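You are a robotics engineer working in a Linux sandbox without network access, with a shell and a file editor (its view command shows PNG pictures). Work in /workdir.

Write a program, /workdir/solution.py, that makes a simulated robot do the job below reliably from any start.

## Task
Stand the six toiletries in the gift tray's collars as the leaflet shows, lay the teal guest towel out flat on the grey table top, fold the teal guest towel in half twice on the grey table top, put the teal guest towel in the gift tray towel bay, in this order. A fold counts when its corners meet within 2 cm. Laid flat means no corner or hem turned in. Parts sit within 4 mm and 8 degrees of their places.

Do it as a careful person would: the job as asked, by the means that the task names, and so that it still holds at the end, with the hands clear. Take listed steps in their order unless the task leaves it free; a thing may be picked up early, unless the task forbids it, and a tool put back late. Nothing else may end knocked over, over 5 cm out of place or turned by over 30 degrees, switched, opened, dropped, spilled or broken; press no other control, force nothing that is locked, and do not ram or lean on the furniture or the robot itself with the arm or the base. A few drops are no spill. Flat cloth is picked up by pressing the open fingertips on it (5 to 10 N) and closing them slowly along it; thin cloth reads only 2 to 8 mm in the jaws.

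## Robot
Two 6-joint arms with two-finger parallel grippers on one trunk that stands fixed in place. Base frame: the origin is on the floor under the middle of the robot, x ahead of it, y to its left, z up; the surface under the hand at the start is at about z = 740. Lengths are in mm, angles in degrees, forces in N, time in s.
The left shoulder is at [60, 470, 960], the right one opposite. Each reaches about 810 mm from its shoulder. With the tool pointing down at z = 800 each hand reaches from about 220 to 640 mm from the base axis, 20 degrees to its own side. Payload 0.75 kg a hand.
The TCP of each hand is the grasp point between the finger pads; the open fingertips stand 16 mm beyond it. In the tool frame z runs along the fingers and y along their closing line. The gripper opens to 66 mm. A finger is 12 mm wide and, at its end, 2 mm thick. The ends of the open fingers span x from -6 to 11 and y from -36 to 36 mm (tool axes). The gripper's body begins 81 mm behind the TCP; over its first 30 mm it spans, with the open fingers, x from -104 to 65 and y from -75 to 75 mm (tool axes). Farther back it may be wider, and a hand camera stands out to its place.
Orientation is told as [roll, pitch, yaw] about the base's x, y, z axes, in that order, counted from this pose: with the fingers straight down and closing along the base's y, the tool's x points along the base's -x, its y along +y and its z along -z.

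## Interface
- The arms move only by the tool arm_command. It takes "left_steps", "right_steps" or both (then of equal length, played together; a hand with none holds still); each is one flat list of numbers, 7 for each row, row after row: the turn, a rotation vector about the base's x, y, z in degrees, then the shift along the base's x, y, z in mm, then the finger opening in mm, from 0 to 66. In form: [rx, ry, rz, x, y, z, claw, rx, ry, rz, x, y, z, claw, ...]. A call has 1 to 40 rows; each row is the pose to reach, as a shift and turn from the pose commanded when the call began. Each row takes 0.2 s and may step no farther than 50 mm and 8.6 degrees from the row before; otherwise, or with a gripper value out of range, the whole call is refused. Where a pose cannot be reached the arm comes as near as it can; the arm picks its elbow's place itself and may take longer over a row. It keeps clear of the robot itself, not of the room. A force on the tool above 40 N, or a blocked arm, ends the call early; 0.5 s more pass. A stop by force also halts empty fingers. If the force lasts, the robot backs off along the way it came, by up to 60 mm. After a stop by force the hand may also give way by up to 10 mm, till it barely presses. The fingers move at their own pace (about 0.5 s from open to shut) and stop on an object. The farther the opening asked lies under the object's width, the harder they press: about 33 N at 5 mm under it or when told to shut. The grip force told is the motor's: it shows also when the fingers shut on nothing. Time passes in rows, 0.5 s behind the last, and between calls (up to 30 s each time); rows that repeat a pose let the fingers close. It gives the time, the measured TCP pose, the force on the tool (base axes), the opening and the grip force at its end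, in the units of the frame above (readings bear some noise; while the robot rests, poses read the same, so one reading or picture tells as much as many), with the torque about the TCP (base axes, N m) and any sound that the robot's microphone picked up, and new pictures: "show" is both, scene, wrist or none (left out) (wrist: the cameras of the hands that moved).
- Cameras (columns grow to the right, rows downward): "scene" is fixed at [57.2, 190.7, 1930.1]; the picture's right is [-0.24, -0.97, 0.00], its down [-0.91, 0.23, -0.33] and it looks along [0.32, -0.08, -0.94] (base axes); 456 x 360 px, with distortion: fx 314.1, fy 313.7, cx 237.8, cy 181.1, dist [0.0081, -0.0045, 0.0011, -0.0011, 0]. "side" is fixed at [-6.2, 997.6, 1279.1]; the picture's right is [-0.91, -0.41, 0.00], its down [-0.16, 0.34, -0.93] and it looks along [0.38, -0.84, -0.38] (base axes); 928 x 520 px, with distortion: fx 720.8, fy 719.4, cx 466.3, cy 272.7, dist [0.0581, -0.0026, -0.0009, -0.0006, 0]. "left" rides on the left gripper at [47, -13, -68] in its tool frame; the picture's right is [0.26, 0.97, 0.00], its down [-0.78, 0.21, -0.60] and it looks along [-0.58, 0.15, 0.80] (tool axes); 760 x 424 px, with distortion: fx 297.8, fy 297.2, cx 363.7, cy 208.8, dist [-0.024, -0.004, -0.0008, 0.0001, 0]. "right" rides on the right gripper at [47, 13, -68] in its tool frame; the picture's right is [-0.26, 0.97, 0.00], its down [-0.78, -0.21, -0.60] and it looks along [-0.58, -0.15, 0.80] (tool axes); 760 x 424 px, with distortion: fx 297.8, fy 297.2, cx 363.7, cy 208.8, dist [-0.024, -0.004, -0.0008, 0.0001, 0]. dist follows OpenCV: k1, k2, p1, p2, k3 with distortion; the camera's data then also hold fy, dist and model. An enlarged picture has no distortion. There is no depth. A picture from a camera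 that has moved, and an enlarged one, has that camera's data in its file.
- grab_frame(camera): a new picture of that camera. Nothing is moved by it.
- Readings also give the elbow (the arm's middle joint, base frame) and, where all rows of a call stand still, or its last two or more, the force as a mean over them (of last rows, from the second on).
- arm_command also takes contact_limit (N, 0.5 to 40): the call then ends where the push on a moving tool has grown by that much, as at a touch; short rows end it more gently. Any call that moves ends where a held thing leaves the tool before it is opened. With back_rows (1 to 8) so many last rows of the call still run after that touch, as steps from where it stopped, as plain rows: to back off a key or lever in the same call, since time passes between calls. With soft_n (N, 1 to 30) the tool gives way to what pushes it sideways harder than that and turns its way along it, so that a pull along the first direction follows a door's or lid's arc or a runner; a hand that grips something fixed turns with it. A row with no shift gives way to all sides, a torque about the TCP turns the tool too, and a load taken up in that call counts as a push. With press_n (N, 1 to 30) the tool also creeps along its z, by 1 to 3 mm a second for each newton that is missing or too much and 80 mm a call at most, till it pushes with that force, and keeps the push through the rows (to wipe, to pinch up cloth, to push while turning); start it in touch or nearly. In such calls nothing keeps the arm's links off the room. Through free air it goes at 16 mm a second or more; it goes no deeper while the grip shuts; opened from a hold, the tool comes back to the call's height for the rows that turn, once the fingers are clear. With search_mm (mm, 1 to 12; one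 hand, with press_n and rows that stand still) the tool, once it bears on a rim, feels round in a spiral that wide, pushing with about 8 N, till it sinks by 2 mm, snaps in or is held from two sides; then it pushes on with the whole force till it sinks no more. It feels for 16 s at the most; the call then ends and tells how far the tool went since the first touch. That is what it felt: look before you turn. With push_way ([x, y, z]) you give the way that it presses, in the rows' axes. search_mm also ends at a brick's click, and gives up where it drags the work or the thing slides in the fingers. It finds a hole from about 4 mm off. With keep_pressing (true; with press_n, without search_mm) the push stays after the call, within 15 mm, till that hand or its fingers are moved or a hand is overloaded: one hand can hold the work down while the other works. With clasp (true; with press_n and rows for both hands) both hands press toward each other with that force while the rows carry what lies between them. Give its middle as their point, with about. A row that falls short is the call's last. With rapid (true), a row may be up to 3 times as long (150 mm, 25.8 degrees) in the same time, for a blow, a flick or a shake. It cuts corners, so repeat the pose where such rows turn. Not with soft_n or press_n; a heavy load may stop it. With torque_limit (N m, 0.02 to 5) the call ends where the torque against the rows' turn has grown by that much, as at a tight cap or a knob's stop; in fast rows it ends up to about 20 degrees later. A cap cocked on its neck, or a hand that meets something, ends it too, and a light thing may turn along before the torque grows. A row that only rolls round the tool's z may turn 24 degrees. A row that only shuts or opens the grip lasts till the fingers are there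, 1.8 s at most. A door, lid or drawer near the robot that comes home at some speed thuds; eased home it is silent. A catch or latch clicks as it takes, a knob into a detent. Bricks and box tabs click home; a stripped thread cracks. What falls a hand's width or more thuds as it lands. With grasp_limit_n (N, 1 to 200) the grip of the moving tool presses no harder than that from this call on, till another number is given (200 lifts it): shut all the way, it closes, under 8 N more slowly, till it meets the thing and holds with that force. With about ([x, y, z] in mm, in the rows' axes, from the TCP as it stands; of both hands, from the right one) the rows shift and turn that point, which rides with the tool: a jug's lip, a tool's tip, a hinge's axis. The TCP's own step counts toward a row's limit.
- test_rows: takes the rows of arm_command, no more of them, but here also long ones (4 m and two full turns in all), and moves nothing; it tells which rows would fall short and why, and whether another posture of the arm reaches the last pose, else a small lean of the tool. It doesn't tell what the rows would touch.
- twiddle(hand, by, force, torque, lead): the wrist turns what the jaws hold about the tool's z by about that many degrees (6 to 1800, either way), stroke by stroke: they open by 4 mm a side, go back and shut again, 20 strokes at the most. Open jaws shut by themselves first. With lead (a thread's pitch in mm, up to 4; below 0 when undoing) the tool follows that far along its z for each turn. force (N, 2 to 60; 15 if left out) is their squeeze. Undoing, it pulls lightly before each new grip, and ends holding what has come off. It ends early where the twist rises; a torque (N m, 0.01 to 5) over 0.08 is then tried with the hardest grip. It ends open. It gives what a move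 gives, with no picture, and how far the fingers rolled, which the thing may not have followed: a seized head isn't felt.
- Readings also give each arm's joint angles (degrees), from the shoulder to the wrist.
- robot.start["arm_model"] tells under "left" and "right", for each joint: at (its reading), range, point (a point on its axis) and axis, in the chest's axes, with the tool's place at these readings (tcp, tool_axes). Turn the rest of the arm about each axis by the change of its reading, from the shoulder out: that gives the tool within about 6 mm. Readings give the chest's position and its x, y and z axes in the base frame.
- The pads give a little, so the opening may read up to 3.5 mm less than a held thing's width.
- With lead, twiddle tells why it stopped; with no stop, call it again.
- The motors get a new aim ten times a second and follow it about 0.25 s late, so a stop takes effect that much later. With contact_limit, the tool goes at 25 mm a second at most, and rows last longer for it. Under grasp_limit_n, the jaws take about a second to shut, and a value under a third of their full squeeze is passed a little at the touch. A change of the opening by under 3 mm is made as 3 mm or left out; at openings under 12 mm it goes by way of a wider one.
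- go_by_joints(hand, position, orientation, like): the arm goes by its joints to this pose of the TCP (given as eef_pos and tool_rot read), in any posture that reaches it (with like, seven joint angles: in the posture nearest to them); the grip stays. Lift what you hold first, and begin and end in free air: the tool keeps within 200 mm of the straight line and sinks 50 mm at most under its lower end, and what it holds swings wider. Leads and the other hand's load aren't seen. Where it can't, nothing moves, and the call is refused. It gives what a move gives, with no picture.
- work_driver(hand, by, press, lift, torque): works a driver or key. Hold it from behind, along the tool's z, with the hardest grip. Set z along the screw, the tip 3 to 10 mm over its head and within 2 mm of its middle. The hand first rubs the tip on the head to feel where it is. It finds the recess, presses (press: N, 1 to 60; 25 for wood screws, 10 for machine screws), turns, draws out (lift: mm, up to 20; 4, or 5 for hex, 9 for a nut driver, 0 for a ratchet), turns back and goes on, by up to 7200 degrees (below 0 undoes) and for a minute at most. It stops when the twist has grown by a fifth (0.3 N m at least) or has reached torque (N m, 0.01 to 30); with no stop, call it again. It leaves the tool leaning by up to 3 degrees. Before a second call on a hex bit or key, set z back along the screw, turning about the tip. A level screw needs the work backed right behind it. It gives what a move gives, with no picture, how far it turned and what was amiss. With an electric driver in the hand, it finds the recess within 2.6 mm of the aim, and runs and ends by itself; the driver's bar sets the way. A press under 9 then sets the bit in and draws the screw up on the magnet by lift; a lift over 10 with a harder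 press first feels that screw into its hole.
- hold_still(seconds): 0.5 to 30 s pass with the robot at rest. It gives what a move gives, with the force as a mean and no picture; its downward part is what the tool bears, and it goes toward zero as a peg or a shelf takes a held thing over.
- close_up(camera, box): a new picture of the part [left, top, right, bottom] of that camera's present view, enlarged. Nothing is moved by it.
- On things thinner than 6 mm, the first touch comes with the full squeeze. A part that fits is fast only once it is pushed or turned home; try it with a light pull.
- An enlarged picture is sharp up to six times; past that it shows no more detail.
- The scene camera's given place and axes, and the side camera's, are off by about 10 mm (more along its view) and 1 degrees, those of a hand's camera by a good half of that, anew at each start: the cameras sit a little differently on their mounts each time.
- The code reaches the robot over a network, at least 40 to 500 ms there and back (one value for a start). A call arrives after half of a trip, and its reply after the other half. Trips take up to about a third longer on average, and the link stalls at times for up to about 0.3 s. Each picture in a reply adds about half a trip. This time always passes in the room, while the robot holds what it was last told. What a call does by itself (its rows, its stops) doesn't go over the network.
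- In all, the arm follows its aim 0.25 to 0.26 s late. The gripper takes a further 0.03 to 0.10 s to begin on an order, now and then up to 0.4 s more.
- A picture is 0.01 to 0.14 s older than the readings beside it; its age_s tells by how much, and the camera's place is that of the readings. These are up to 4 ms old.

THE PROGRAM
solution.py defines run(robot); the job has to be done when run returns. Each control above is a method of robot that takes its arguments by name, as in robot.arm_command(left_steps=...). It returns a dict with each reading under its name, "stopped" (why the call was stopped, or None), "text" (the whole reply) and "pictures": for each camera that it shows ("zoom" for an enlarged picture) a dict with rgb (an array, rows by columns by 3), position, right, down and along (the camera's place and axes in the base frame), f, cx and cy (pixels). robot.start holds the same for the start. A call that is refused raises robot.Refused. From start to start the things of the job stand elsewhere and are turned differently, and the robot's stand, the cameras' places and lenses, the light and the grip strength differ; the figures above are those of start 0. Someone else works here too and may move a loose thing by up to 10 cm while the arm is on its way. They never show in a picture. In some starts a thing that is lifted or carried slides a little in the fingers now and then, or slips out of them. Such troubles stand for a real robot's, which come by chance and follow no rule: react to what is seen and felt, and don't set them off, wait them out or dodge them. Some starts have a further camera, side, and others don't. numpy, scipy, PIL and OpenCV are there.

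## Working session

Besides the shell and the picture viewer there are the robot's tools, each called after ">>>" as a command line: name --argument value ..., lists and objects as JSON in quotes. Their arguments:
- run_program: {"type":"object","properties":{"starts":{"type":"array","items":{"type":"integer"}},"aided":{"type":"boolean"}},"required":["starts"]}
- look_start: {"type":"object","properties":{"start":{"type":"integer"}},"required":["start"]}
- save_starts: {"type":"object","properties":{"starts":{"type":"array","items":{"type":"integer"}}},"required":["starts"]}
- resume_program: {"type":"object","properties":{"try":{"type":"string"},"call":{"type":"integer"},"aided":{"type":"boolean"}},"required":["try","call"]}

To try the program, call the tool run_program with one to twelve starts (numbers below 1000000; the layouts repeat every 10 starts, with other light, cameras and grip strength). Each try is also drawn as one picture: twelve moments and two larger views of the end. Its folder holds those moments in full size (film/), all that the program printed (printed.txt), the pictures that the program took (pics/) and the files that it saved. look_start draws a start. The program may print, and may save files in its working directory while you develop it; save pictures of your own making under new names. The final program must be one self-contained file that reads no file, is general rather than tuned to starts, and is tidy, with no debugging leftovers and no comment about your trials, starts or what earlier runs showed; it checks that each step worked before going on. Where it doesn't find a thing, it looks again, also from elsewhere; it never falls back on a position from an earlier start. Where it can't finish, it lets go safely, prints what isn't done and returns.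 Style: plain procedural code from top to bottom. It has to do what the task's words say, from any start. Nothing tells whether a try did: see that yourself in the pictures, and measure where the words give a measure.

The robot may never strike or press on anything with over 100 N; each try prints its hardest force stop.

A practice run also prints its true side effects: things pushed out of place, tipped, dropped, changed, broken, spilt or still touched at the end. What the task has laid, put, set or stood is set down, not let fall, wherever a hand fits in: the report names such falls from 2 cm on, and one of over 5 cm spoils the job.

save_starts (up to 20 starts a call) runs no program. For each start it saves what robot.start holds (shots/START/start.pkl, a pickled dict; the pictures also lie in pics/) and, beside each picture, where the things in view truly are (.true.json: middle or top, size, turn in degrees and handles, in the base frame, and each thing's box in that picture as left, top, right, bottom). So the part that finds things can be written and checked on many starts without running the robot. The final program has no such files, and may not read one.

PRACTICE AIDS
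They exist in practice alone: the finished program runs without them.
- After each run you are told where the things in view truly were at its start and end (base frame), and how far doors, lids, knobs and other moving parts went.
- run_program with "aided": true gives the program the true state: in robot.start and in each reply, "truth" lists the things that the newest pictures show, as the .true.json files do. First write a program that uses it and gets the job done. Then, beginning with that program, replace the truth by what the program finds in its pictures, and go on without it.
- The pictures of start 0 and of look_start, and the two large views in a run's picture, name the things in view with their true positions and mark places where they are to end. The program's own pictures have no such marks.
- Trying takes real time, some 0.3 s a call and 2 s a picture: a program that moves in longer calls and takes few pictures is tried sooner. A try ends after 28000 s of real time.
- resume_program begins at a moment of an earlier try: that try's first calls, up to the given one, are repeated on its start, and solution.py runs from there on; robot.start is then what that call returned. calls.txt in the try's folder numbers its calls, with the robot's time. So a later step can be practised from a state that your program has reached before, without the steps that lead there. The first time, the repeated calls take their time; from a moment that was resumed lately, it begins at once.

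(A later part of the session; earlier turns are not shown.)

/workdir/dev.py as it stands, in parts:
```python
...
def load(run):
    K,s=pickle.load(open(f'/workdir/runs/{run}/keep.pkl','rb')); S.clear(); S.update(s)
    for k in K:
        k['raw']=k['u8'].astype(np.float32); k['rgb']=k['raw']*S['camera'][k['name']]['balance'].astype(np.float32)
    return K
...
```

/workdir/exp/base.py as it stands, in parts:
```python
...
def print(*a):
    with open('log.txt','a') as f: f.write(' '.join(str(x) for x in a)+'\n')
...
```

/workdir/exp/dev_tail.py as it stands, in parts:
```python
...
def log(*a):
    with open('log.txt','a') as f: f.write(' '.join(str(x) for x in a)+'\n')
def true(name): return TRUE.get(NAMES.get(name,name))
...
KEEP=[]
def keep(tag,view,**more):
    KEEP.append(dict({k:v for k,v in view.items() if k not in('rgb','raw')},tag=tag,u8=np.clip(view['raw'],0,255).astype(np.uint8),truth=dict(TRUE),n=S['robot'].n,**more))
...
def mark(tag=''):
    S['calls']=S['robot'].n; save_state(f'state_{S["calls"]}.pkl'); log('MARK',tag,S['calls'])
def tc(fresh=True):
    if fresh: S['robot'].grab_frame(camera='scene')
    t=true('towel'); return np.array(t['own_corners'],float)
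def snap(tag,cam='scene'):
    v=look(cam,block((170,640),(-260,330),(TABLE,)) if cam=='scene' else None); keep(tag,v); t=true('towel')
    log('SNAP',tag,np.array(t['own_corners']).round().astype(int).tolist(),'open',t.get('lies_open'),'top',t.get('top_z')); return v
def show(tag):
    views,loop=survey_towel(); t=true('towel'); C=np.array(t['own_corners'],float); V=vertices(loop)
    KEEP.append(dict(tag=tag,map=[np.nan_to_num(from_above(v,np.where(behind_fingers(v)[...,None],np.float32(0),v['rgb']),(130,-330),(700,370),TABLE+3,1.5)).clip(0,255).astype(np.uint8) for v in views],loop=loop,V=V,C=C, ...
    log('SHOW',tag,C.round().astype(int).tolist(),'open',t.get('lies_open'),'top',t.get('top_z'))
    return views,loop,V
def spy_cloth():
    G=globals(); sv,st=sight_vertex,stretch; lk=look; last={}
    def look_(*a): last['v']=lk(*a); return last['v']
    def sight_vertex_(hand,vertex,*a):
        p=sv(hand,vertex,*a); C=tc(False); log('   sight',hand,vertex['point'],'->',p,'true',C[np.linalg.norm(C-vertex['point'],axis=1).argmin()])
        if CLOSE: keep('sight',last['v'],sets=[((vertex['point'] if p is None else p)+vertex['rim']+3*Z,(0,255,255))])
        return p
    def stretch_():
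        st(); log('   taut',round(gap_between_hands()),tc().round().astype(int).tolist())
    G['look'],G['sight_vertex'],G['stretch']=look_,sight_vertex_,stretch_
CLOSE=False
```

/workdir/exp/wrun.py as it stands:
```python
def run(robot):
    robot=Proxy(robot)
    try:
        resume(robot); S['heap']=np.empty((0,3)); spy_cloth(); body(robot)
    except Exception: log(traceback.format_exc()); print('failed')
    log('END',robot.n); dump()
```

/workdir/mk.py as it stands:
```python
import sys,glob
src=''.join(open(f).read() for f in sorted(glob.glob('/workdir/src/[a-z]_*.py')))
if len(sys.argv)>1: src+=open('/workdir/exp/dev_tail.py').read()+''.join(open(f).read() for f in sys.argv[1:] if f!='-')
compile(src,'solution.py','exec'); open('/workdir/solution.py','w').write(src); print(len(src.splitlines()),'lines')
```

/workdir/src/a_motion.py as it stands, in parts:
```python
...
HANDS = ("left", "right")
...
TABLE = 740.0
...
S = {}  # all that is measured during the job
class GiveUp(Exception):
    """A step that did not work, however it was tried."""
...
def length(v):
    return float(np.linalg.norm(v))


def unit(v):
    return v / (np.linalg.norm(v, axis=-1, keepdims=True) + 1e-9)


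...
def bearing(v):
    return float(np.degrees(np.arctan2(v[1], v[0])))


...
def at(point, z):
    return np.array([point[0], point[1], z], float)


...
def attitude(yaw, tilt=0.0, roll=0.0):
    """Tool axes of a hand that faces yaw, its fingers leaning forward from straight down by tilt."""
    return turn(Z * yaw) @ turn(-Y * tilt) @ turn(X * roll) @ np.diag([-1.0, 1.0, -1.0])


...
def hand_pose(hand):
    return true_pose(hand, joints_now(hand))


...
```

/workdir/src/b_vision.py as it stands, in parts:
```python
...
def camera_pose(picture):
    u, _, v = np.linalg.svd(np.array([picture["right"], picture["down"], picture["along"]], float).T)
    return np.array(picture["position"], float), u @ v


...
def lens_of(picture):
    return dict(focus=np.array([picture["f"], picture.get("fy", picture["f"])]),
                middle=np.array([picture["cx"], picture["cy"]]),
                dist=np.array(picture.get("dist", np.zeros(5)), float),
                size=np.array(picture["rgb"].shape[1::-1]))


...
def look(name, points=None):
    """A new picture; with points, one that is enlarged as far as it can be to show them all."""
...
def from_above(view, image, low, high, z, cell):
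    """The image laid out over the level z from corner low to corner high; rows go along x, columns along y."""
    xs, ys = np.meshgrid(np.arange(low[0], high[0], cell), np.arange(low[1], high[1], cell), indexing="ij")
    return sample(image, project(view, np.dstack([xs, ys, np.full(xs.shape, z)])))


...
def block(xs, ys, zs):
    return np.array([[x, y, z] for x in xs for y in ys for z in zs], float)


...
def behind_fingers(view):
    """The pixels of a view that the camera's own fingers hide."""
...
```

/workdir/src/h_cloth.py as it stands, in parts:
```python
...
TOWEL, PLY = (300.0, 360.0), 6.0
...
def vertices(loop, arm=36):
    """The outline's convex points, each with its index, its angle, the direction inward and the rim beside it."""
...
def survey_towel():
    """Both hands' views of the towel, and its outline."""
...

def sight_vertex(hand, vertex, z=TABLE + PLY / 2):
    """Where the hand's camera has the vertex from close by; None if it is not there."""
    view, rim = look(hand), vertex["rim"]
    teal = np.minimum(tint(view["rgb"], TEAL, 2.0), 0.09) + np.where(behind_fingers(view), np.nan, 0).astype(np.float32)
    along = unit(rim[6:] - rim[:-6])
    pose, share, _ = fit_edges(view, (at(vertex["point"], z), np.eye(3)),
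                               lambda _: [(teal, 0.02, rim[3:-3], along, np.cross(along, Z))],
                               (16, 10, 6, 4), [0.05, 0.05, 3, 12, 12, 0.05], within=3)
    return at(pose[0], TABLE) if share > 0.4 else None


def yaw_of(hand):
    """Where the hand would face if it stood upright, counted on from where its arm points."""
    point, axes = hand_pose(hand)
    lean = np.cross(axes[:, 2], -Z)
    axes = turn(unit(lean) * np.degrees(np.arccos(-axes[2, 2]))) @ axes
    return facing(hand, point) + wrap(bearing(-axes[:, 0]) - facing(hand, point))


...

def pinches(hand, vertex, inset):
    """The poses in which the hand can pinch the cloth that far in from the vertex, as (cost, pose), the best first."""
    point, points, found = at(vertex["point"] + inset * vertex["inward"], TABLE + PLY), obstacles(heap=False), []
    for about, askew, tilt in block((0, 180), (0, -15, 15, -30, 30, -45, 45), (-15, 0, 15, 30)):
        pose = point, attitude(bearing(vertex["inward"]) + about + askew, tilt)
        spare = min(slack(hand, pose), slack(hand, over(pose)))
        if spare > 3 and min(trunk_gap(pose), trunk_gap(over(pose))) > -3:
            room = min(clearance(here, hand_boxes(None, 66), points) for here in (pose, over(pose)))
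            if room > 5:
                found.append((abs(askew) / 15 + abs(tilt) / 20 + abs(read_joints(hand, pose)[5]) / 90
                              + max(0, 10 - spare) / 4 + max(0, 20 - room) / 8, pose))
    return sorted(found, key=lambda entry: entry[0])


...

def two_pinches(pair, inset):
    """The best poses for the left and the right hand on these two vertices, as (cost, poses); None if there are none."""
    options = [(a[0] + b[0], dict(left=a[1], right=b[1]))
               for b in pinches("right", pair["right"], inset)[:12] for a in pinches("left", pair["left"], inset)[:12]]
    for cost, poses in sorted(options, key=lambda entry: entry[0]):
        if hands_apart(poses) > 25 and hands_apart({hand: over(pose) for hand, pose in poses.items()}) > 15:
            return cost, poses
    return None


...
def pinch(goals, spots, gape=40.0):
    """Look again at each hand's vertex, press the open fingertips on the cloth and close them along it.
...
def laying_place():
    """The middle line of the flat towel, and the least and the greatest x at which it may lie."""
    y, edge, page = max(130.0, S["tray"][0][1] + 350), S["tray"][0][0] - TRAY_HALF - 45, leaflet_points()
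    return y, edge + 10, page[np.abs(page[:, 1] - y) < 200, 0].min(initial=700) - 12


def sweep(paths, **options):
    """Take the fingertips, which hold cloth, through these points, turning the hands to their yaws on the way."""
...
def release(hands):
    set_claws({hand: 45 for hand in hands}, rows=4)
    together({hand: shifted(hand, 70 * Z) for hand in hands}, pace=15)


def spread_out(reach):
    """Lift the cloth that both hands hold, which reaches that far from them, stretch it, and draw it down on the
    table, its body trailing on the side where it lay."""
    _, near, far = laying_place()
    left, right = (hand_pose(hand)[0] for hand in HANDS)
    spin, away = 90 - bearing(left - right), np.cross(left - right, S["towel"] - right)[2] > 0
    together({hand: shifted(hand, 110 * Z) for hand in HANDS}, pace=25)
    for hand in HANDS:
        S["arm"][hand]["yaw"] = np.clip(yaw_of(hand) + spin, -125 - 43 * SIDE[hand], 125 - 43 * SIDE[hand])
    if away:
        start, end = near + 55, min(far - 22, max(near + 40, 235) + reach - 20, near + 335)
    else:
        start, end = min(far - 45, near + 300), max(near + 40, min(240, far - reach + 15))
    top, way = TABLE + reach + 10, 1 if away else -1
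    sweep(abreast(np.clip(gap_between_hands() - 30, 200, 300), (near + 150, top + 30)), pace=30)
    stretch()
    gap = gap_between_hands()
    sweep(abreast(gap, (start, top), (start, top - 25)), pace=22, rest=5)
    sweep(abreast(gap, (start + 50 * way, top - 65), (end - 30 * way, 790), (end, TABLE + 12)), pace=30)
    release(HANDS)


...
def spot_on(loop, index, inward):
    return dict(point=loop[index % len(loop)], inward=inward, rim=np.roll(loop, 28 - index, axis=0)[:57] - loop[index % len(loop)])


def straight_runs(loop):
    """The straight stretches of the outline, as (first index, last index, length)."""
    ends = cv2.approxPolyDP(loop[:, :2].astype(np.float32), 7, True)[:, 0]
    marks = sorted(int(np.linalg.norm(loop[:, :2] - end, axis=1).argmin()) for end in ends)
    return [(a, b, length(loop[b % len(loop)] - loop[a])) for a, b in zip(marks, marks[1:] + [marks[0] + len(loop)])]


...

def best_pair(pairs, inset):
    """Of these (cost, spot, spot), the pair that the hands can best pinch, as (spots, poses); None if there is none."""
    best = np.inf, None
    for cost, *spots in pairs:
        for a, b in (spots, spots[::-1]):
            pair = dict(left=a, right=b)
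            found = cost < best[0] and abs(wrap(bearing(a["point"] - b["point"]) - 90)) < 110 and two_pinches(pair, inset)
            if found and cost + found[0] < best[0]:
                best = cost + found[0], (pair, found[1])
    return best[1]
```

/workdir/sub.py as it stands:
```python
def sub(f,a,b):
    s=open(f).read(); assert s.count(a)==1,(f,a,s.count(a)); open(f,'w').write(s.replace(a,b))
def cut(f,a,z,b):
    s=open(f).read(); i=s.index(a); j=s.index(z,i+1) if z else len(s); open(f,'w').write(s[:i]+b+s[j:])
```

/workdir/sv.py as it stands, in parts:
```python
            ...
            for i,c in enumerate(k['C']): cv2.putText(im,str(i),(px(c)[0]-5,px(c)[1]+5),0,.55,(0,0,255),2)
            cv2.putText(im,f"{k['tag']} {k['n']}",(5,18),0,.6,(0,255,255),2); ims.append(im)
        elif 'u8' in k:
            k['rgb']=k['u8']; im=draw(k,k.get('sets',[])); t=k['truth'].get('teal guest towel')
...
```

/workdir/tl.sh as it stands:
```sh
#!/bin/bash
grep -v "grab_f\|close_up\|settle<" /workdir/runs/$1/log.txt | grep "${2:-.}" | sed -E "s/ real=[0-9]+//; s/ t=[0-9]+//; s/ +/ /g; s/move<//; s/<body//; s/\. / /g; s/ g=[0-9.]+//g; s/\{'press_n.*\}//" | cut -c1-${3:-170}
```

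View /workdir/v/a.png

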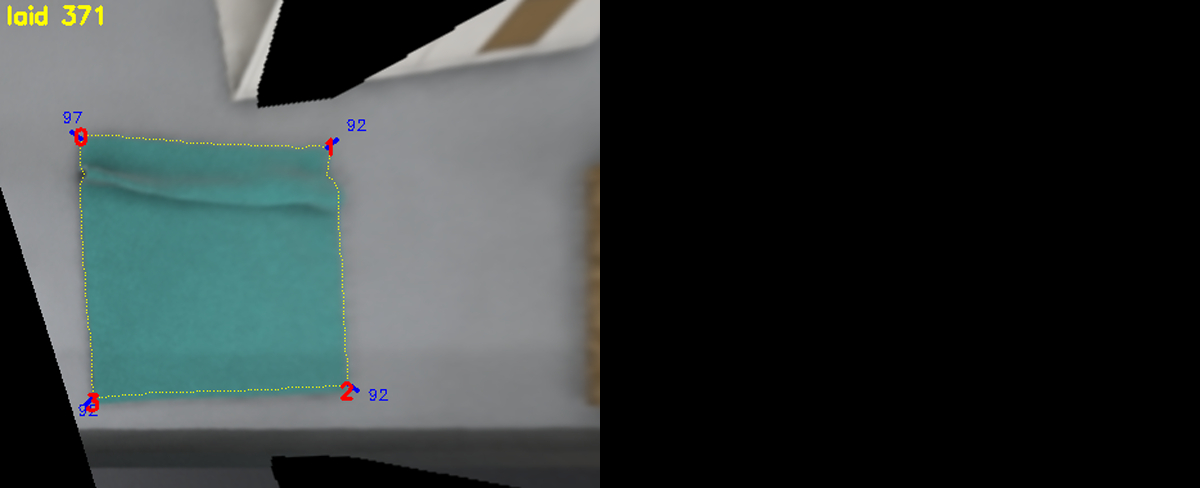

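```bash
cd /workdir; python3 - <<'E'
from sub import *
f='src/h_cloth.py'
sub(f,'start, end = near + 55, min(far - 22, max(near + 40, 235) + reach - 20, near + 335)','start, end = near + 25, min(far - 22, max(near + 30, 235) + reach - 20, near + 335)')
sub(f,'top, way = TABLE + reach + 10, 1 if away else -1','top, way = TABLE + reach - 5, 1 if away else -1')
sub(f,'(near + 150, top + 30)','(near + 150, top + 45)')
cut(f,'def straight_runs','def best_pair','''def hems_of(loop):
    """The straight stretches of the outline between two square corners, each with its ends, length and bulge."""
    corners, hems = [v["index"] for v in vertices(loop) if 70 < v["angle"] < 112], []
    for first, last in zip(corners, corners[1:] + [index + len(loop) for index in corners[:1]]):
        run = np.roll(loop, -first, axis=0)[:last - first + 1]
        along = unit(run[-1] - run[0])
        hem = dict(first=first, last=last, ends=run[[0, -1]], along=along, length=length(run[-1] - run[0]),
                   bulge=np.abs(np.cross(run - run[0], along)[:, 2]).max())
        if hem["bulge"] < 22 and hem["length"] > 100:
            hems.append(hem)
    return hems


def hem_pairs(loop, hem, steps=4):
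    """Pairs of spots near the ends of a hem, with how much less good they are than its corners."""
    inward = np.cross(Z, hem["along"])
    return [(a + b, spot_on(loop, hem["first"] + 11 + 12 * a, inward), spot_on(loop, hem["last"] - 11 - 12 * b, inward))
            for a in range(steps) for b in range(steps) if hem["length"] - 24 * (a + b) > 245]


def far_pairs(loop):
    """Pairs of vertices far apart, those first that are likeliest to be the ends of a hem."""
    found = vertices(loop)
    return [(max(a["angle"] - 90, 0) / 15 + max(b["angle"] - 90, 0) / 15 + abs(length(a["point"] - b["point"]) - 320) / 30, a, b)
            for i, a in enumerate(found) for b in found[:i] if length(a["point"] - b["point"]) > 190]


''')
sub(f,'for cost, *spots in pairs:','for cost, *spots in sorted(pairs, key=lambda entry: entry[0]):')
open(f,'a').write('''

def lies_flat(hems):
    """Whether the outline is that of the whole towel, and where and how the folds need it."""
    y, near, _ = laying_place()
    sizes = [hem["length"] - TOWEL[int(abs(hem["along"][1]) > 0.95)] for hem in hems]
    corners = np.array([hem["ends"][0] for hem in hems])
    return (len(hems) == 4 and max(np.abs(sizes)) < 14 and max(hem["bulge"] for hem in hems) < 9
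            and corners[:, 0].min() > near - 8 and abs(corners[:, 1].mean() - y) < 45)


def next_hold(loop):
    """Where to take the towel so that spreading it opens it most: (spots, poses, how far the cloth reaches)."""
    hems = [hem for hem in hems_of(loop) if 255 < hem["length"] < TOWEL[1] + 20]
    long = [hem for hem in hems if hem["length"] > TOWEL[0] + 22]
    if not long and len(hems) == 4:
        long = [hem for hem in hems if abs(hem["along"][0]) > 0.7]
    for chosen, reach in ((long, TOWEL[0]), ([hem for hem in hems if hem["length"] > TOWEL[0] - 20], TOWEL[1])):
        found = best_pair([pair for hem in chosen for pair in hem_pairs(loop, hem)], 18)
        if found:
            return *found, reach
    found = best_pair(far_pairs(loop), 22)
    return found and (*found, TOWEL[1] + 20)


def lay_flat():
    for _ in range(14):
        loop = survey_towel()[1]
        if lies_flat(hems_of(loop)):
            return
        hold = next_hold(loop)
        if hold and pinch(hold[1], hold[0]):
            spread_out(hold[2])
    raise GiveUp("the towel does not come to lie flat")
''')
f='exp/dev_tail.py'
cut(f,'def show(tag)','def spy_cloth','''def shown(tag,views,loop):
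    t=true('towel'); C=np.array(t['own_corners'],float); V=vertices(loop)
    KEEP.append(dict(tag=tag,map=[np.nan_to_num(from_above(v,np.where(behind_fingers(v)[...,None],np.float32(0),v['rgb']),(130,-330),(700,370),TABLE+3,1.5)).clip(0,255).astype(np.uint8) for v in views],loop=loop,V=V,C=C,n=S['robot'].n,towel=S['towel'],views=[dict({k:x for k,x in v.items() if k not in('rgb','raw')},u8=np.clip(v['raw'],0,255).astype(np.uint8)) for v in views]))
    log('SHOW',tag,C.round().astype(int).tolist(),'open',t.get('lies_open'),'top',t.get('top_z'),'hems',[(round(h['length']),round(h['bulge'])) for h in hems_of(loop)])
def show(tag):
    views,loop=survey_towel(); KEEP[-1]['tag']=tag; return views,loop,vertices(loop)
''')
sub(f,"    G['look'],G['sight_vertex'],G['stretch']=look_,sight_vertex_,stretch_","""    su,nh=survey_towel,next_hold
    def survey_(*a):
        r=su(*a); shown('',*r); mark(); return r
    def next_hold_(loop,*a):
        r=nh(loop,*a); log('   hold',r and [[(p[0][:2].round(),round(bearing(-p[1][:,0])),round(np.degrees(np.arccos(-p[1][2,2])))) for p in r[1].values()],r[2]])
        if r: KEEP[-1]['hold']=[p[0] for p in r[1].values()]
        return r
    G['look'],G['sight_vertex'],G['stretch'],G['survey_towel'],G['next_hold']=look_,sight_vertex_,stretch_,survey_,next_hold_""")
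sub('sv.py',"            cv2.putText(im,f\"{k['tag']} {k['n']}\",(5,18)","            for p,c in zip(k.get('hold',[]),'LR'): cv2.putText(im,c,(px(p)[0]-6,px(p)[1]+6),0,.6,(255,255,255),2)\n            cv2.putText(im,f\"{run[-1]}:{k['tag']} {k['n']}\",(5,18)")
sub('sv.py',"elif 'u8' in k:","elif 'u8' in k and 'item' not in k:")
E
cat > exp/w3.py <<'E'
def body(robot):
    if 'towel' not in S: S['towel']=at(S['heap0'].mean(0),TABLE)
    G=globals(); lf=lies_flat; count=[0]
    def lies_flat_(h):
        count[0]+=1; return lf(h) or count[0]>MAXN
    G['lies_flat']=lies_flat_
    lay_flat()
MAXN=1
E
sed -i "s/resume(robot); S\['heap'\]=np.empty/resume(robot); S['heap0']=S['heap']; S['heap']=np.empty/" exp/wrun.py
python3 mk.py exp/w3.py exp/wrun.py
```

```text
1963 lines
```

>>> resume_program --try "021_start8" --call 371 --aided true

```text
start 8: the program ran to its end; ended at 611 s after 28 calls; force stops 0; side effects: none; picture: runs/022_start8/film.png
truly, at the start (base frame, mm): small shower gel bottle middle [365.0, 186.0, 783.0], turned 171.0 degrees; small bath foam bottle middle [486.0, 189.0, 783.0], turned 138.0 degrees; rose soap carton middle [456.0, 260.0, 775.0], turned -11.0 degrees; body butter jar middle [483.0, 16.0, 760.0], turned 115.0 degrees; lip balm stick middle [462.0, 317.0, 773.0], turned 52.0 degrees; bath oil vial middle [294.0, 125.0, 772.0], turned 94.0 degrees; teal guest towel middle [362.0, -147.0, 764.0], its own corners [[359.0, -67.0, 743.0], [306.0, -154.0, 743.0], [308.0, -286.0, 743.0], [415.0, -75.0, 753.0]], 23% lying open; grey table top top [528.0, -150.0, 740.0], turned 90.0 degrees; gift tray towel bay top [328.0, -460.0, 746.0], turned 90.0 degrees; gift tray middle [363.0, -460.0, 755.0], turned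 -90.0 degrees; gift set leaflet middle [708.0, -93.0, 873.0], turned -81.0 degrees
truly, at the end (base frame, mm): small shower gel bottle middle [467.0, -349.0, 789.0], turned -171.0 degrees; small bath foam bottle middle [466.0, -388.0, 789.0], turned 167.0 degrees; rose soap carton middle [467.0, -441.0, 781.0], turned -90.0 degrees; body butter jar middle [467.0, -501.0, 766.0], turned 160.0 degrees; lip balm stick middle [466.0, -544.0, 779.0], turned 2.0 degrees; bath oil vial middle [467.0, -576.0, 778.0], turned 110.0 degrees; teal guest towel middle [378.0, 125.0, 743.0], its own corners [[238.0, 304.0, 747.0], [528.0, 298.0, 746.0], [528.0, -44.0, 743.0], [235.0, -53.0, 743.0]], 98% lying open; grey table top top [528.0, -150.0, 740.0], turned 90.0 degrees; gift tray towel bay top [329.0, -461.0, 746.0], turned 90.0 degrees
```

```bash
cd /workdir; ./tl.sh 022_start8 . 200| cut -c1-150;  python3 sv.py 2 600 022_start8
```

```text
resumed /workdir/runs/021_start8/state_371.pkl
#372 stand_off<survey_towel<survey_ l n=3 [ 326.7 414.3 1146.9] F=[ 1.3 -0.5 3.2] o=66.0 r n=3 [ 327.2 -167.7 1146.7] F=[-6.6 -7.7 -7.8] o=65.6 
SHOW [[537, 276, 746], [525, -15, 743], [241, -35, 743], [227, 262, 743]] open 0.84 top 772.0 hems [(276, 9), (286, 10), (295, 5), (296, 2)]
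MARK 374
 hold [[(array([504., 4.]), -70, 30), (array([270., -18.]), 95, 0)], 300.0]
#375 together<pinch<lay_flat l n=16 [492.7 24.8 806.2] F=[ 2 -1.4 3.4] o=66.0 r n=16 [268 -45.7 814.3] F=[0.9 0.8 2.9] o=65.6 
 sight left [505.9 -14 740 ] -> [510.8 -17.2 740 ] true [525 -15 743.]
 sight right [271.4 -36 740 ] -> [271.3 -35.8 740 ] true [241 -35 743.]
#378 together<pinch<lay_flat l n=4 [507.7 2.6 761.1] F=[-11.6 10.3 4.5] o=40.0 r n=4 [269.2 -16.5 760.6] F=[ -3.6 -10 3.2] o=39.6 
#379 together<pinch<lay_flat l n=3 [509.7 0.2 749.4] F=[-11.5 10.9 5.1] o=40.0 r n=3 [267.9 -18.3 746.4] F=[-0.7 2.2 3.4] o=39.6 
#380 pinch<lay_flat l n=5 [513 -3 748.3] F=[-11 10.2 10.1] o=40.1 r n=5 [268.6 -17.2 744.7] F=[-3.1 -3.2 10.2] o=39.5  
#381 pinch<lay_flat l n=10 [516.7 -8.2 747.8] F=[-1 1 10.2] o=3.5 r n=10 [271.6 -16.6 744.9] F=[ 0.6 4.4 10 ] o=4.2  
#382 set_claws<pinch<lay_flat l n=2 [516.7 -8.2 747.8] F=[-1.5 1.1 10 ] o=3.5 r n=2 [271.5 -16.5 744.8] F=[ 1.4 3.9 10.2] o=4.2 
#383 together<spread_out<lay_flat l n=5 [508.8 -2.1 829.2] F=[-1 0.7 -6 ] o=3.5 r n=5 [268.9 -21.9 838.6] F=[-0.4 0.8 -4.8] o=4.1 
#384 sweep<spread_out<lay_flat l n=22 [ 346.5 232.4 1095.1] F=[ 3.3 -3.5 1.7] o=3.4 r n=22 [ 345.1 30.4 1080.6] F=[ -7.9 -12.7 -7 ] o=4.1 
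#385 apart<stretch<stretch_<spread_out l n=1 [ 346.7 241.6 1094.9] F=[ 8.3 -8.3 4.9] o=3.4 r n=1 [ 347.2 23.2 1070.9] F=[ 9.6 18 7.1] o=4.1 
#386 apart<stretch<stretch_<spread_out l n=1 [ 346.7 250.9 1095.2] F=[ 7.5 -8.4 5.4] o=3.4 r n=1 [ 347.3 12.7 1071.2] F=[10.2 17.4 7.5] o=4.1 
#387 apart<stretch<stretch_<spread_out l n=1 [ 346.8 261.1 1096.2] F=[ 8.1 -8.8 5.8] o=3.4 r n=1 [ 348.1 2.9 1072.4] F=[10.3 16.3 7.1] o=4.1 
#388 apart<stretch<stretch_<spread_out l n=1 [ 346.7 270.8 1096.7] F=[ 8.1 -7.3 5.6] o=3.4 r n=1 [ 347.4 -7.1 1072.8] F=[ 9.1 16.2 6.3] o=4.1 
#389 apart<stretch<stretch_<spread_out l n=1 [ 346.1 279.7 1096.1] F=[ 8.2 -7.3 4.4] o=3.4 r n=1 [ 347.1 -16.5 1072.7] F=[ 8.6 15.9 5.8] o=4.1 
#390 apart<stretch<stretch_<spread_out l n=1 [ 343.2 283.6 1095.6] F=[ 8.2 -10.8 4.4] o=3.4 r n=1 [ 342.3 -21.7 1073.5] F=[ 8 17.3 5.5] o=4.1 
#391 apart<stretch<stretch_<spread_out l n=1 [ 341.7 282.2 1096.2] F=[-6.4 4.5 -7 ] o=3.4 r n=1 [ 343.9 -19.8 1080.8] F=[-6.9 -9.8 -6.6] o=4.1 
 taut 302 [[321, 315, 833], [358, 298, 1093], [355, -22, 1080], [310, -36, 824]]
#393 sweep<spread_out<lay_flat l n=16 [ 216.7 281.4 1010.2] F=[ 3.7 -5.3 2.6] o=3.4 r n=16 [ 217.3 -21.6 1008.1] F=[ 3.9 12.5 2.7] o=4.1 
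#394 sweep<spread_out<lay_flat l n=16 [510.7 280 750.3] F=[-10.4 3.1 4.7] o=3.4 r n=16 [510.6 -22.8 751.1] F=[-0.3 2.4 2.8] o=4.1 
#395 set_claws<release<spread_out<lay_flat l n=4 [515.5 286.9 749.8] F=[-7.5 3.5 2.4] o=45.4 r n=4 [510.6 -20 752.5] F=[-0.1 0.1 -0.6] o=44.9 
#396 together<release<spread_out l n=5 [514 287.2 814.3] F=[-1.2 0.3 -5.7] o=45.4 r n=5 [512.8 -26.5 812.4] F=[-0.4 0.7 -5.3] o=45.1 
#397 stand_off<survey_towel<survey_ l n=21 [ 332.4 408.3 1159.7] F=[-1.1 -0.5 -6 ] o=66.0 r n=21 [ 335 -162.1 1163.2] F=[-0.1 0.7 -4.6] o=66.0 
SHOW [[238, 304, 747], [528, 298, 746], [528, -44, 743], [235, -53, 743]] open 0.98 top 750.0 hems [(283, 6), (338, 6), (285, 4), (352, 10)]
MARK 399
END 399
```

View /workdir/v/a.png

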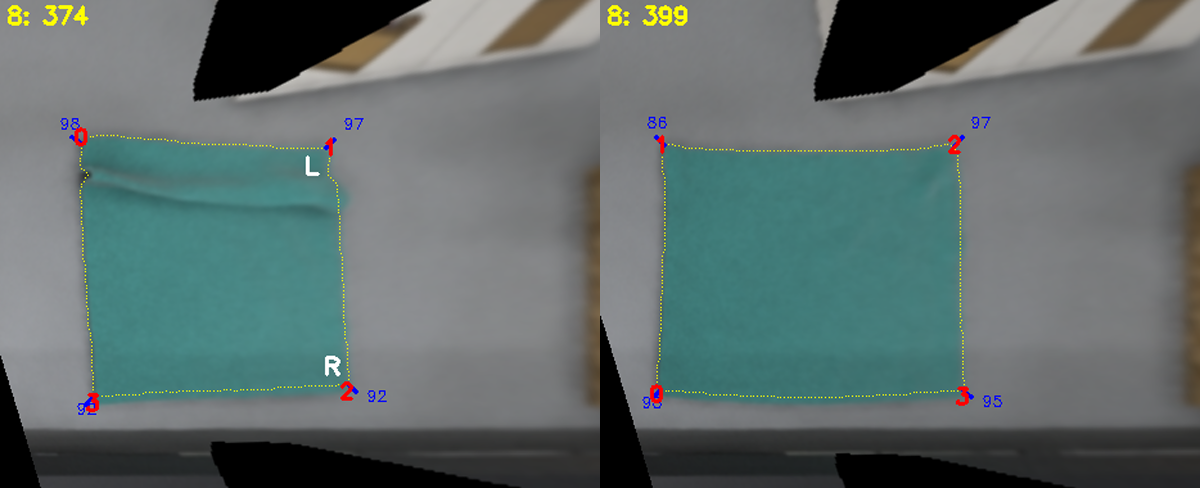

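```bash
cd /workdir; cat > exp/w4.py <<'E'
CLOSE=False
def body(robot):
    loop=survey_towel()[1]; hems=hems_of(loop)
    far=max(hems,key=lambda h:h['ends'][:,0].mean()); near=min(hems,key=lambda h:h['ends'][:,0].mean())
    pair,poses=best_pair(hem_pairs(loop,far,1),18); log([(p[0],bearing(-p[1][:,0]),p[1][2,2]) for p in poses.values()])
    pinch(poses,pair); mark('pinched'); log(tc())
    ends={'right':near['ends'][1],'left':near['ends'][0]}
    paths={}
    for h in HANDS:
        S['arm'][h]['yaw']=yaw_of(h); a=hand_pose(h)[0]; b=at([ends[h][0]+18,a[1]],TABLE+20)
        paths[h]=[a+(b-a)*(1-np.cos(t))/2+Z*110*np.sin(t) for t in np.radians([35,65,90,115,145,180])]
    sweep({h:p[:3] for h,p in paths.items()},pace=20); snap('mid','side'); 
    sweep({h:p[3:5] for h,p in paths.items()},pace=20); snap('late','side'); 
    sweep({h:p[5:] for h,p in paths.items()},pace=20); snap('end','side'); mark('end')
    release(HANDS); snap('rel','side'); show('folded')
E
python3 - <<'E'
import pickle
s=pickle.load(open('/workdir/shots/8/start.pkl','rb')); print(s['pictures'].keys())
for n in range(20): print(n,'side' in pickle.load(open(f'/workdir/shots/{n}/start.pkl','rb'))['pictures'],end='; ')
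E
```

```text
dict_keys(['scene', 'right', 'left', 'side'])
0 True; 1 True; 2 True; 3 True; 4 True; 5 True; 6 True; 7 True; 8 True; 9 True; 10 True; 11 True; 12 True; 13 True; 14 True; 15 True; 16 True; 17 True; 18 True; 19 True; 
```

```bash
cd /workdir; python3 - <<'E'
from sub import *
f='exp/dev_tail.py'
sub(f,'def shown(tag','''def side(tag,box=((180,560),(-80,330),(TABLE,TABLE+140))):
    if 'side' not in S['camera']:
        p=S['robot'].grab_frame(camera='side')['pictures']['side']
        S['camera']['side']=dict(given=camera_pose(p),error=np.zeros(6),lens=lens_of(p),balance=np.ones(3))
    v=look('side',block(*box)); keep(tag,v); t=true('towel')
    log('SNAP',tag,np.array(t['own_corners']).round().astype(int).tolist(),'open',t.get('lies_open'),'top',t.get('top_z')); return v
def shown(tag''')
s=open('exp/w4.py').read().replace(",'side')",")").replace('snap(','side(')
open('exp/w4.py','w').write(s)
E
python3 mk.py exp/w4.py exp/wrun.py
```

```text
1976 lines
```

>>> resume_program --try "022_start8" --call 399 --aided true

```text
start 8: the program ran to its end; ended at 653 s after 25 calls; force stops 0; side effects: none; picture: runs/023_start8/film.png
truly, at the start (base frame, mm): small shower gel bottle middle [365.0, 186.0, 783.0], turned 171.0 degrees; small bath foam bottle middle [486.0, 189.0, 783.0], turned 138.0 degrees; rose soap carton middle [456.0, 260.0, 775.0], turned -11.0 degrees; body butter jar middle [483.0, 16.0, 760.0], turned 115.0 degrees; lip balm stick middle [462.0, 317.0, 773.0], turned 52.0 degrees; bath oil vial middle [294.0, 125.0, 772.0], turned 94.0 degrees; teal guest towel middle [362.0, -147.0, 764.0], its own corners [[359.0, -67.0, 743.0], [306.0, -154.0, 743.0], [308.0, -286.0, 743.0], [415.0, -75.0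, 753.0]], 23% lying open; grey table top top [528.0, -150.0, 740.0], turned 90.0 degrees; gift tray towel bay top [328.0, -460.0, 746.0], turned 90.0 degrees; gift tray middle [363.0, -460.0, 755.0], turned -90.0 degrees; gift set leaflet middle [708.0, -93.0, 873.0], turned -81.0 degrees
truly, at the end (base frame, mm): small shower gel bottle middle [467.0, -349.0, 789.0], turned -171.0 degrees; small bath foam bottle middle [466.0, -388.0, 789.0], turned 167.0 degrees; rose soap carton middle [467.0, -441.0, 781.0], turned -90.0 degrees; body butter jar middle [467.0, -501.0, 766.0], turned 160.0 degrees; lip balm stick middle [466.0, -544.0, 779.0], turned 2.0 degrees; bath oil vial middle [467.0, -576.0, 778.0], turned 110.0 degrees; teal guest towel middle [275.0, 124.0, 749.0], its own corners [[237.0, 300.0, 743.0], [272.0, 294.0, 757.0], [258.0, -45.0, 755.0], [233.0, -51.0, 743.0]], 42% lying open; grey table top top [528.0, -150.0, 740.0], turned 90.0 degrees; gift tray towel bay top [329.0, -461.0, 746.0], turned 90.0 degrees
```

```bash
cd /workdir; ./tl.sh 023_start8 . 200| cut -c1-150;  python3 sv.py 3 500 023_start8
```

```text
resumed /workdir/runs/022_start8/state_399.pkl
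#400 stand_off<survey_towel<survey_ l n=2 [ 322.5 412.6 1155.5] F=[ 7.4 -0.4 6.1] o=66.0 r n=2 [ 319.7 -168.4 1150 ] F=[6.4 8.3 6.6] o=66.0 
SHOW [[238, 304, 747], [528, 298, 746], [528, -44, 743], [235, -53, 743]] open 0.98 top 750.0 hems [(285, 7), (338, 7), (282, 3), (354, 10)]
MARK 402
[(array([509.4, 274.3, 746 ]), 0.24395636613283497, np.float64(-1.0)), (array([508.6, -21.9, 746 ]), 15.243956366132835, np.float64(-0.866025403784438
#403 together<pinch l n=19 [479.3 275.7 811.1] F=[ 1.9 -0.3 3.3] o=66.0 r n=19 [481.4 -33.5 806.3] F=[1.4 0.9 3.2] o=66.0 
 sight left [527.4 274.3 740 ] -> [530.3 276.4 740 ] true [528 298 746.]
 sight right [526.6 -21.9 740 ] -> [540.6 -24 740 ] true [528 -44 743.]
#406 together<pinch l n=4 [512.4 276.8 760 ] F=[-11.1 3.3 3.4] o=40.0 r n=4 [522.2 -23.2 761.8] F=[ -9.7 -10.6 3.9] o=40.0 
#407 together<pinch l n=3 [512.6 277.3 745.9] F=[-0.9 1.4 4.6] o=40.0 r n=3 [524.6 -20.8 752.8] F=[0 1.9 3.5] o=40.0 
#408 pinch l n=5 [514.2 276.6 744.2] F=[-1.9 1.5 10.3] o=39.8 r n=5 [526.8 -19.9 749.1] F=[-7.7 -7.9 10.8] o=40.0  
#409 pinch l n=10 [514.4 271.7 744.6] F=[-4.7 2 10.1] o=5.0 r n=10 [530 -15.3 749.3] F=[-6.8 -7.8 11.3] o=3.7  
#410 set_claws<pinch l n=2 [514.4 271.7 744.6] F=[-4.1 1.3 9.8] o=5.0 r n=2 [530 -15.2 749.3] F=[-6.6 -6.3 11.8] o=3.7 
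MARK pinched 410
[[240 303 747.]
 [529 277 747.]
 [529 -23 741.]
 [236 -53 743.]]
#412 sweep l n=12 [382.8 270.1 852.1] F=[ 8.8 -6.3 -2.7] o=4.2 r n=12 [389 -18.3 845.7] F=[-10 -10.2 0.1] o=3.6 
SNAP mid [[240, 303, 747], [398, 275, 855], [380, -24, 826], [234, -52, 743]] open 0.54 top 867.0
#415 sweep l n=7 [286.4 273.5 827.8] F=[ 6.2 -8.8 -2.6] o=4.2 r n=7 [286.3 -17.5 824.4] F=[ 6.9 17.1 -2.6] o=3.6 
SNAP late [[240, 303, 747], [302, 279, 831], [278, -24, 805], [234, -52, 743]] open 0.38 top 843.0
#417 sweep l n=4 [261.4 272.6 759.8] F=[ 2.8 -4.3 3.3] o=4.2 r n=4 [262.8 -16.9 762.4] F=[0.9 4.8 2.9] o=3.6 
SNAP end [[240, 303, 743], [277, 278, 763], [259, -26, 749], [235, -54, 743]] open 0.41 top 777.0
MARK end 418
#419 set_claws<release l n=4 [258.7 277.2 756.6] F=[ 1.1 -3.3 1.1] o=45.2 r n=4 [261.3 -23.3 755.5] F=[ 0.3 -0.1 1.5] o=44.5 
#420 together<release l n=5 [263.1 275.7 825.7] F=[-1.2 0.9 -5.3] o=45.2 r n=5 [262.9 -20 826.5] F=[ 0.8 0.2 -5.6] o=44.6 
SNAP rel [[237, 300, 743], [272, 294, 757], [258, -45, 755], [233, -51, 743]] open 0.42 top 765.0
#422 stand_off<survey_towel<survey_ l n=17 [ 322.3 411.5 1149.4] F=[-6.9 -1.2 -7.4] o=66.0 r n=17 [ 326.2 -161.1 1155.9] F=[-7.5 -7.5 -7.5] o=65.6 
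SHOW [[237, 300, 743], [272, 294, 757], [258, -45, 755], [233, -51, 743]] open 0.42 top 765.0 hems [(117, 4), (348, 5), (114, 5), (341, 5)]
MARK 424
END 424
```

View /workdir/v/a.png

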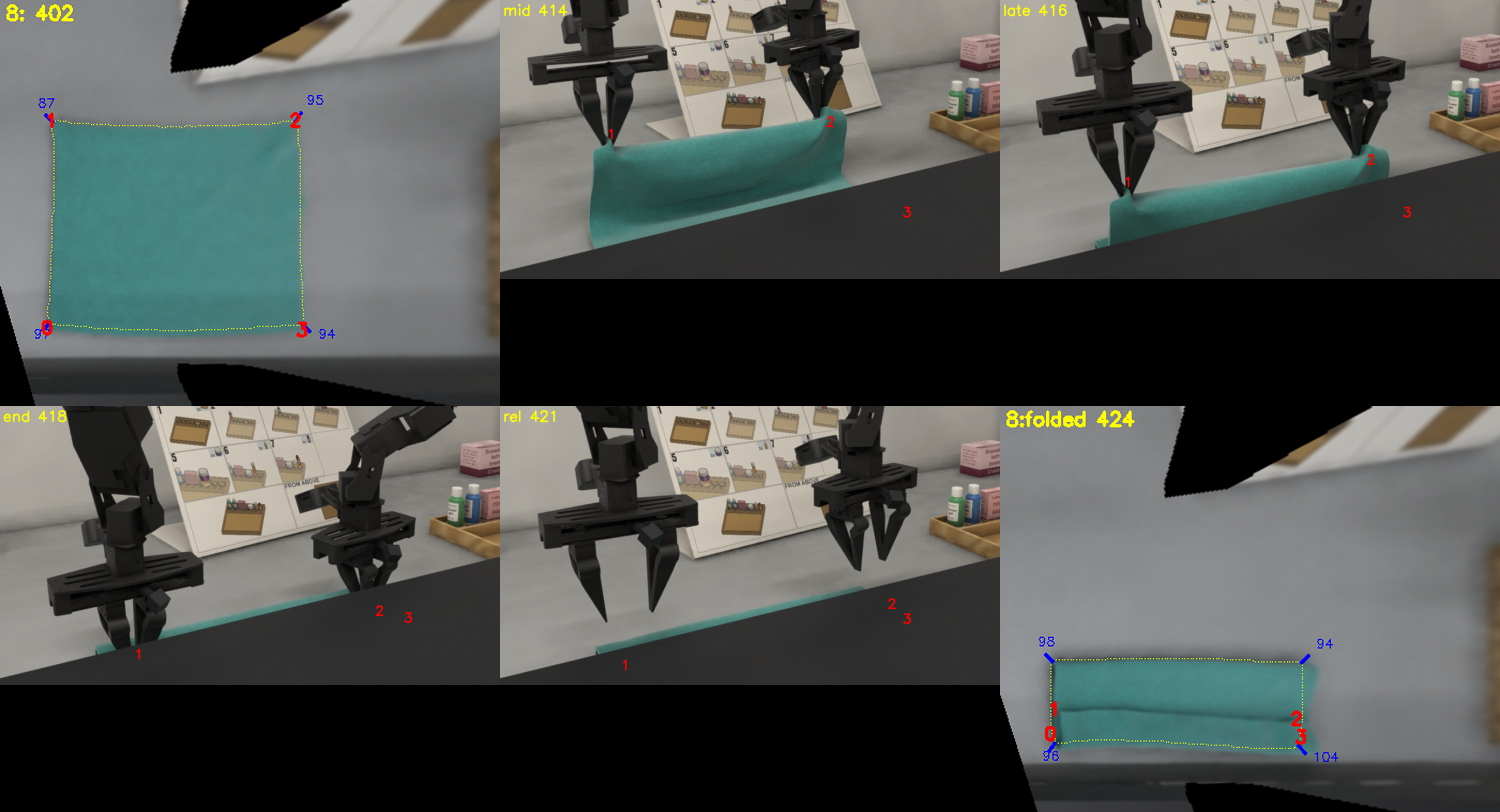

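```bash
cd /workdir; python3 - <<'E'
from sub import *
f='src/h_cloth.py'
sub(f,'''def pinches(hand, vertex, inset):''','''def pinches(hand, vertex, inset, ways=ANY_WAY):''')
sub(f,'''    for about, askew, tilt in block((0, 180), (0, -15, 15, -30, 30, -45, 45), (-15, 0, 15, 30)):
        pose = point, attitude(bearing(vertex["inward"]) + about + askew, tilt)''','''    for about, askew, tilt in ways:
        pose = point, attitude(bearing(vertex["inward"]) + about + askew, tilt)''')
sub(f,'def two_pinches(pair, inset):','def two_pinches(pair, *how):')
sub(f,'pair["right"], inset)','pair["right"], *how)')
sub(f,'pair["left"], inset)','pair["left"], *how)')
sub(f,'def best_pair(pairs, inset):','def best_pair(pairs, *how):')
sub(f,'two_pinches(pair, inset)','two_pinches(pair, *how)')
sub(f,'''def sight_vertex''','''ANY_WAY = block((0, 180), (0, -15, 15, -30, 30, -45, 45), (-15, 0, 15, 30))  # facing, askew and tilt of a pinch
ACROSS = block((-90, 90), (0, -10, 10, -20, 20), (-15, 0, 15, 25, 35))


def sight_vertex''')
E
cat > exp/w4.py <<'E'
CLOSE=False
def body(robot):
    loop=survey_towel()[1]; hems=hems_of(loop); KEEP.clear()
    far=max(hems,key=lambda h:h['ends'][:,0].mean()); near=min(hems,key=lambda h:h['ends'][:,0].mean())
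    pair,poses=best_pair(hem_pairs(loop,far,1),8,ACROSS); log([(p[0],bearing(-p[1][:,0]),p[1][2,2]) for p in poses.values()])
    pinch(poses,pair); mark('pinched'); side('pinch',((480,560),(240,310),(TABLE,TABLE+30))); keep('l',look('left')); keep('r',look('right'))
    ends={'right':near['ends'][1],'left':near['ends'][0]}
    paths={}
    for h in HANDS:
        S['arm'][h]['yaw']=yaw_of(h); a=hand_pose(h)[0]; b=at([ends[h][0]+10,a[1]],TABLE+16)
        paths[h]=[a+(b-a)*(1-np.cos(t))/2+Z*110*np.sin(t) for t in np.radians([35,65,90,115,145,180])]
    sweep({h:p[:3] for h,p in paths.items()},pace=20); side('mid',((330,480),(200,330),(TABLE+20,TABLE+130))); 
    sweep({h:p[3:] for h,p in paths.items()},pace=20); side('end'); mark('end')
    release(HANDS); show('folded')
E
python3 mk.py exp/w4.py exp/wrun.py
```

```text
1979 lines
```

>>> resume_program --try "022_start8" --call 399 --aided true

```text
start 8: the program ran to its end; ended at 649 s after 24 calls; force stops 0; side effects: none; picture: runs/024_start8/film.png
truly, at the start (base frame, mm): small shower gel bottle middle [365.0, 186.0, 783.0], turned 171.0 degrees; small bath foam bottle middle [486.0, 189.0, 783.0], turned 138.0 degrees; rose soap carton middle [456.0, 260.0, 775.0], turned -11.0 degrees; body butter jar middle [483.0, 16.0, 760.0], turned 115.0 degrees; lip balm stick middle [462.0, 317.0, 773.0], turned 52.0 degrees; bath oil vial middle [294.0, 125.0, 772.0], turned 94.0 degrees; teal guest towel middle [362.0, -147.0, 764.0], its own corners [[359.0, -67.0, 743.0], [306.0, -154.0, 743.0], [308.0, -286.0, 743.0], [415.0, -75.0, 753.0]], 23% lying open; grey table top top [528.0, -150.0, 740.0], turned 90.0 degrees; gift tray towel bay top [328.0, -460.0, 746.0],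 turned 90.0 degrees; gift tray middle [363.0, -460.0, 755.0], turned -90.0 degrees; gift set leaflet middle [708.0, -93.0, 873.0], turned -81.0 degrees
truly, at the end (base frame, mm): small shower gel bottle middle [467.0, -349.0, 789.0], turned -171.0 degrees; small bath foam bottle middle [466.0, -388.0, 789.0], turned 167.0 degrees; rose soap carton middle [467.0, -441.0, 781.0], turned -90.0 degrees; body butter jar middle [467.0, -501.0, 766.0], turned 160.0 degrees; lip balm stick middle [466.0, -544.0, 779.0], turned 2.0 degrees; bath oil vial middle [467.0, -576.0, 778.0], turned 110.0 degrees; teal guest towel middle [302.0, 127.0, 746.0], its own corners [[255.0, 305.0, 743.0], [214.0, 299.0, 743.0], [218.0, -50.0, 743.0], [251.0, -49.0, 743.0]], 55% lying open; grey table top top [528.0, -150.0, 740.0], turned 90.0 degrees; gift tray towel bay top [329.0, -461.0, 746.0], turned 90.0 degrees
```

```bash
cd /workdir; ./tl.sh 024_start8 . 200| cut -c1-150 | tail -22;  python3 sv.py 3 500 024_start8
```

```text
[(array([518.7, 272.2, 746 ]), -90.11359004715821, np.float64(-0.9999999999999999)), (array([519.9, -21.7, 746 ]), 79.8864099528418, np.float64(-0.819
#403 together<pinch l n=12 [511.3 295.4 813.1] F=[ 2.1 -0.6 2.7] o=66.0 r n=12 [509.3 -49.8 809.1] F=[1.6 1.3 3.3] o=66.0 
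 sight left [526.7 272.2 740 ] -> [528 272 740.] true [528 298 746.]
 sight right [527.9 -21.7 740 ] -> [537.8 -23.2 740 ] true [528 -44 743.]
#406 together<pinch l n=4 [518.6 271 758.6] F=[-10.7 6 2.1] o=40.0 r n=4 [529 -21.7 759.9] F=[-10.5 -9.5 3.5] o=40.0 
#407 together<pinch l n=3 [522.4 275.2 746.4] F=[-10.5 4.7 3.7] o=40.0 r n=3 [530.6 -21 750.6] F=[-8.4 -5.4 5.4] o=40.0 
#408 pinch l n=5 [525.9 273.9 744.7] F=[-7.8 3.1 11 ] o=40.3 r n=5 [533 -18.5 749.5] F=[-10.3 -7.2 9.1] o=40.1  
#409 pinch l n=10 [530.6 272.5 745.1] F=[-0.9 0.2 10 ] o=3.8 r n=10 [537.8 -17.5 749.3] F=[-2.1 -0.8 9.7] o=2.4  
#410 set_claws<pinch l n=2 [530.6 272.5 745.1] F=[-2.2 0.4 9.6] o=3.8 r n=2 [537.7 -17.4 749.4] F=[-1.9 -1 11 ] o=2.4 
MARK pinched 410
SNAP pinch [[257, 307, 747], [532, 292, 749], [528, -32, 742], [251, -49, 743]] open 0.96 top 749.0
#415 sweep l n=14 [389.6 272.2 850.3] F=[ 9 -5.7 -2.7] o=3.6 r n=14 [393 -19.1 842.7] F=[11.1 15.6 -2.6] o=2.4 
SNAP mid [[256, 307, 747], [391, 291, 861], [383, -33, 850], [250, -49, 743]] open 0.6 top 861.0
#417 sweep l n=11 [256.2 273.5 762.4] F=[ 2.1 -3 3.4] o=3.6 r n=11 [252.9 -22.9 762 ] F=[0.3 2.6 2.4] o=2.4 
SNAP end [[257, 307, 743], [256, 295, 771], [243, -37, 768], [250, -49, 743]] open 0.46 top 774.0
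MARK end 418
#419 set_claws<release l n=4 [254.1 275.6 761.2] F=[-0.2 -0.9 3.2] o=44.5 r n=4 [252 -25.1 758.7] F=[-0.2 0.1 2.4] o=45.4 
#420 together<release l n=5 [256.2 273.7 830.7] F=[-0.9 1.1 -6.4] o=44.5 r n=5 [252.5 -23.9 827.7] F=[ 0.3 0.4 -5.1] o=45.4 
#421 stand_off<survey_towel<survey_ l n=10 [ 324.7 410 1146 ] F=[-6.3 0.4 -6.5] o=65.5 r n=10 [ 325.8 -160.9 1155.6] F=[-2 -0.5 -5.4] o=66.0 
SHOW [[255, 305, 743], [214, 299, 743], [218, -50, 743], [251, -49, 743]] open 0.55 top 762.0 hems [(152, 4), (345, 3), (151, 6), (349, 3)]
MARK 423
END 423
```

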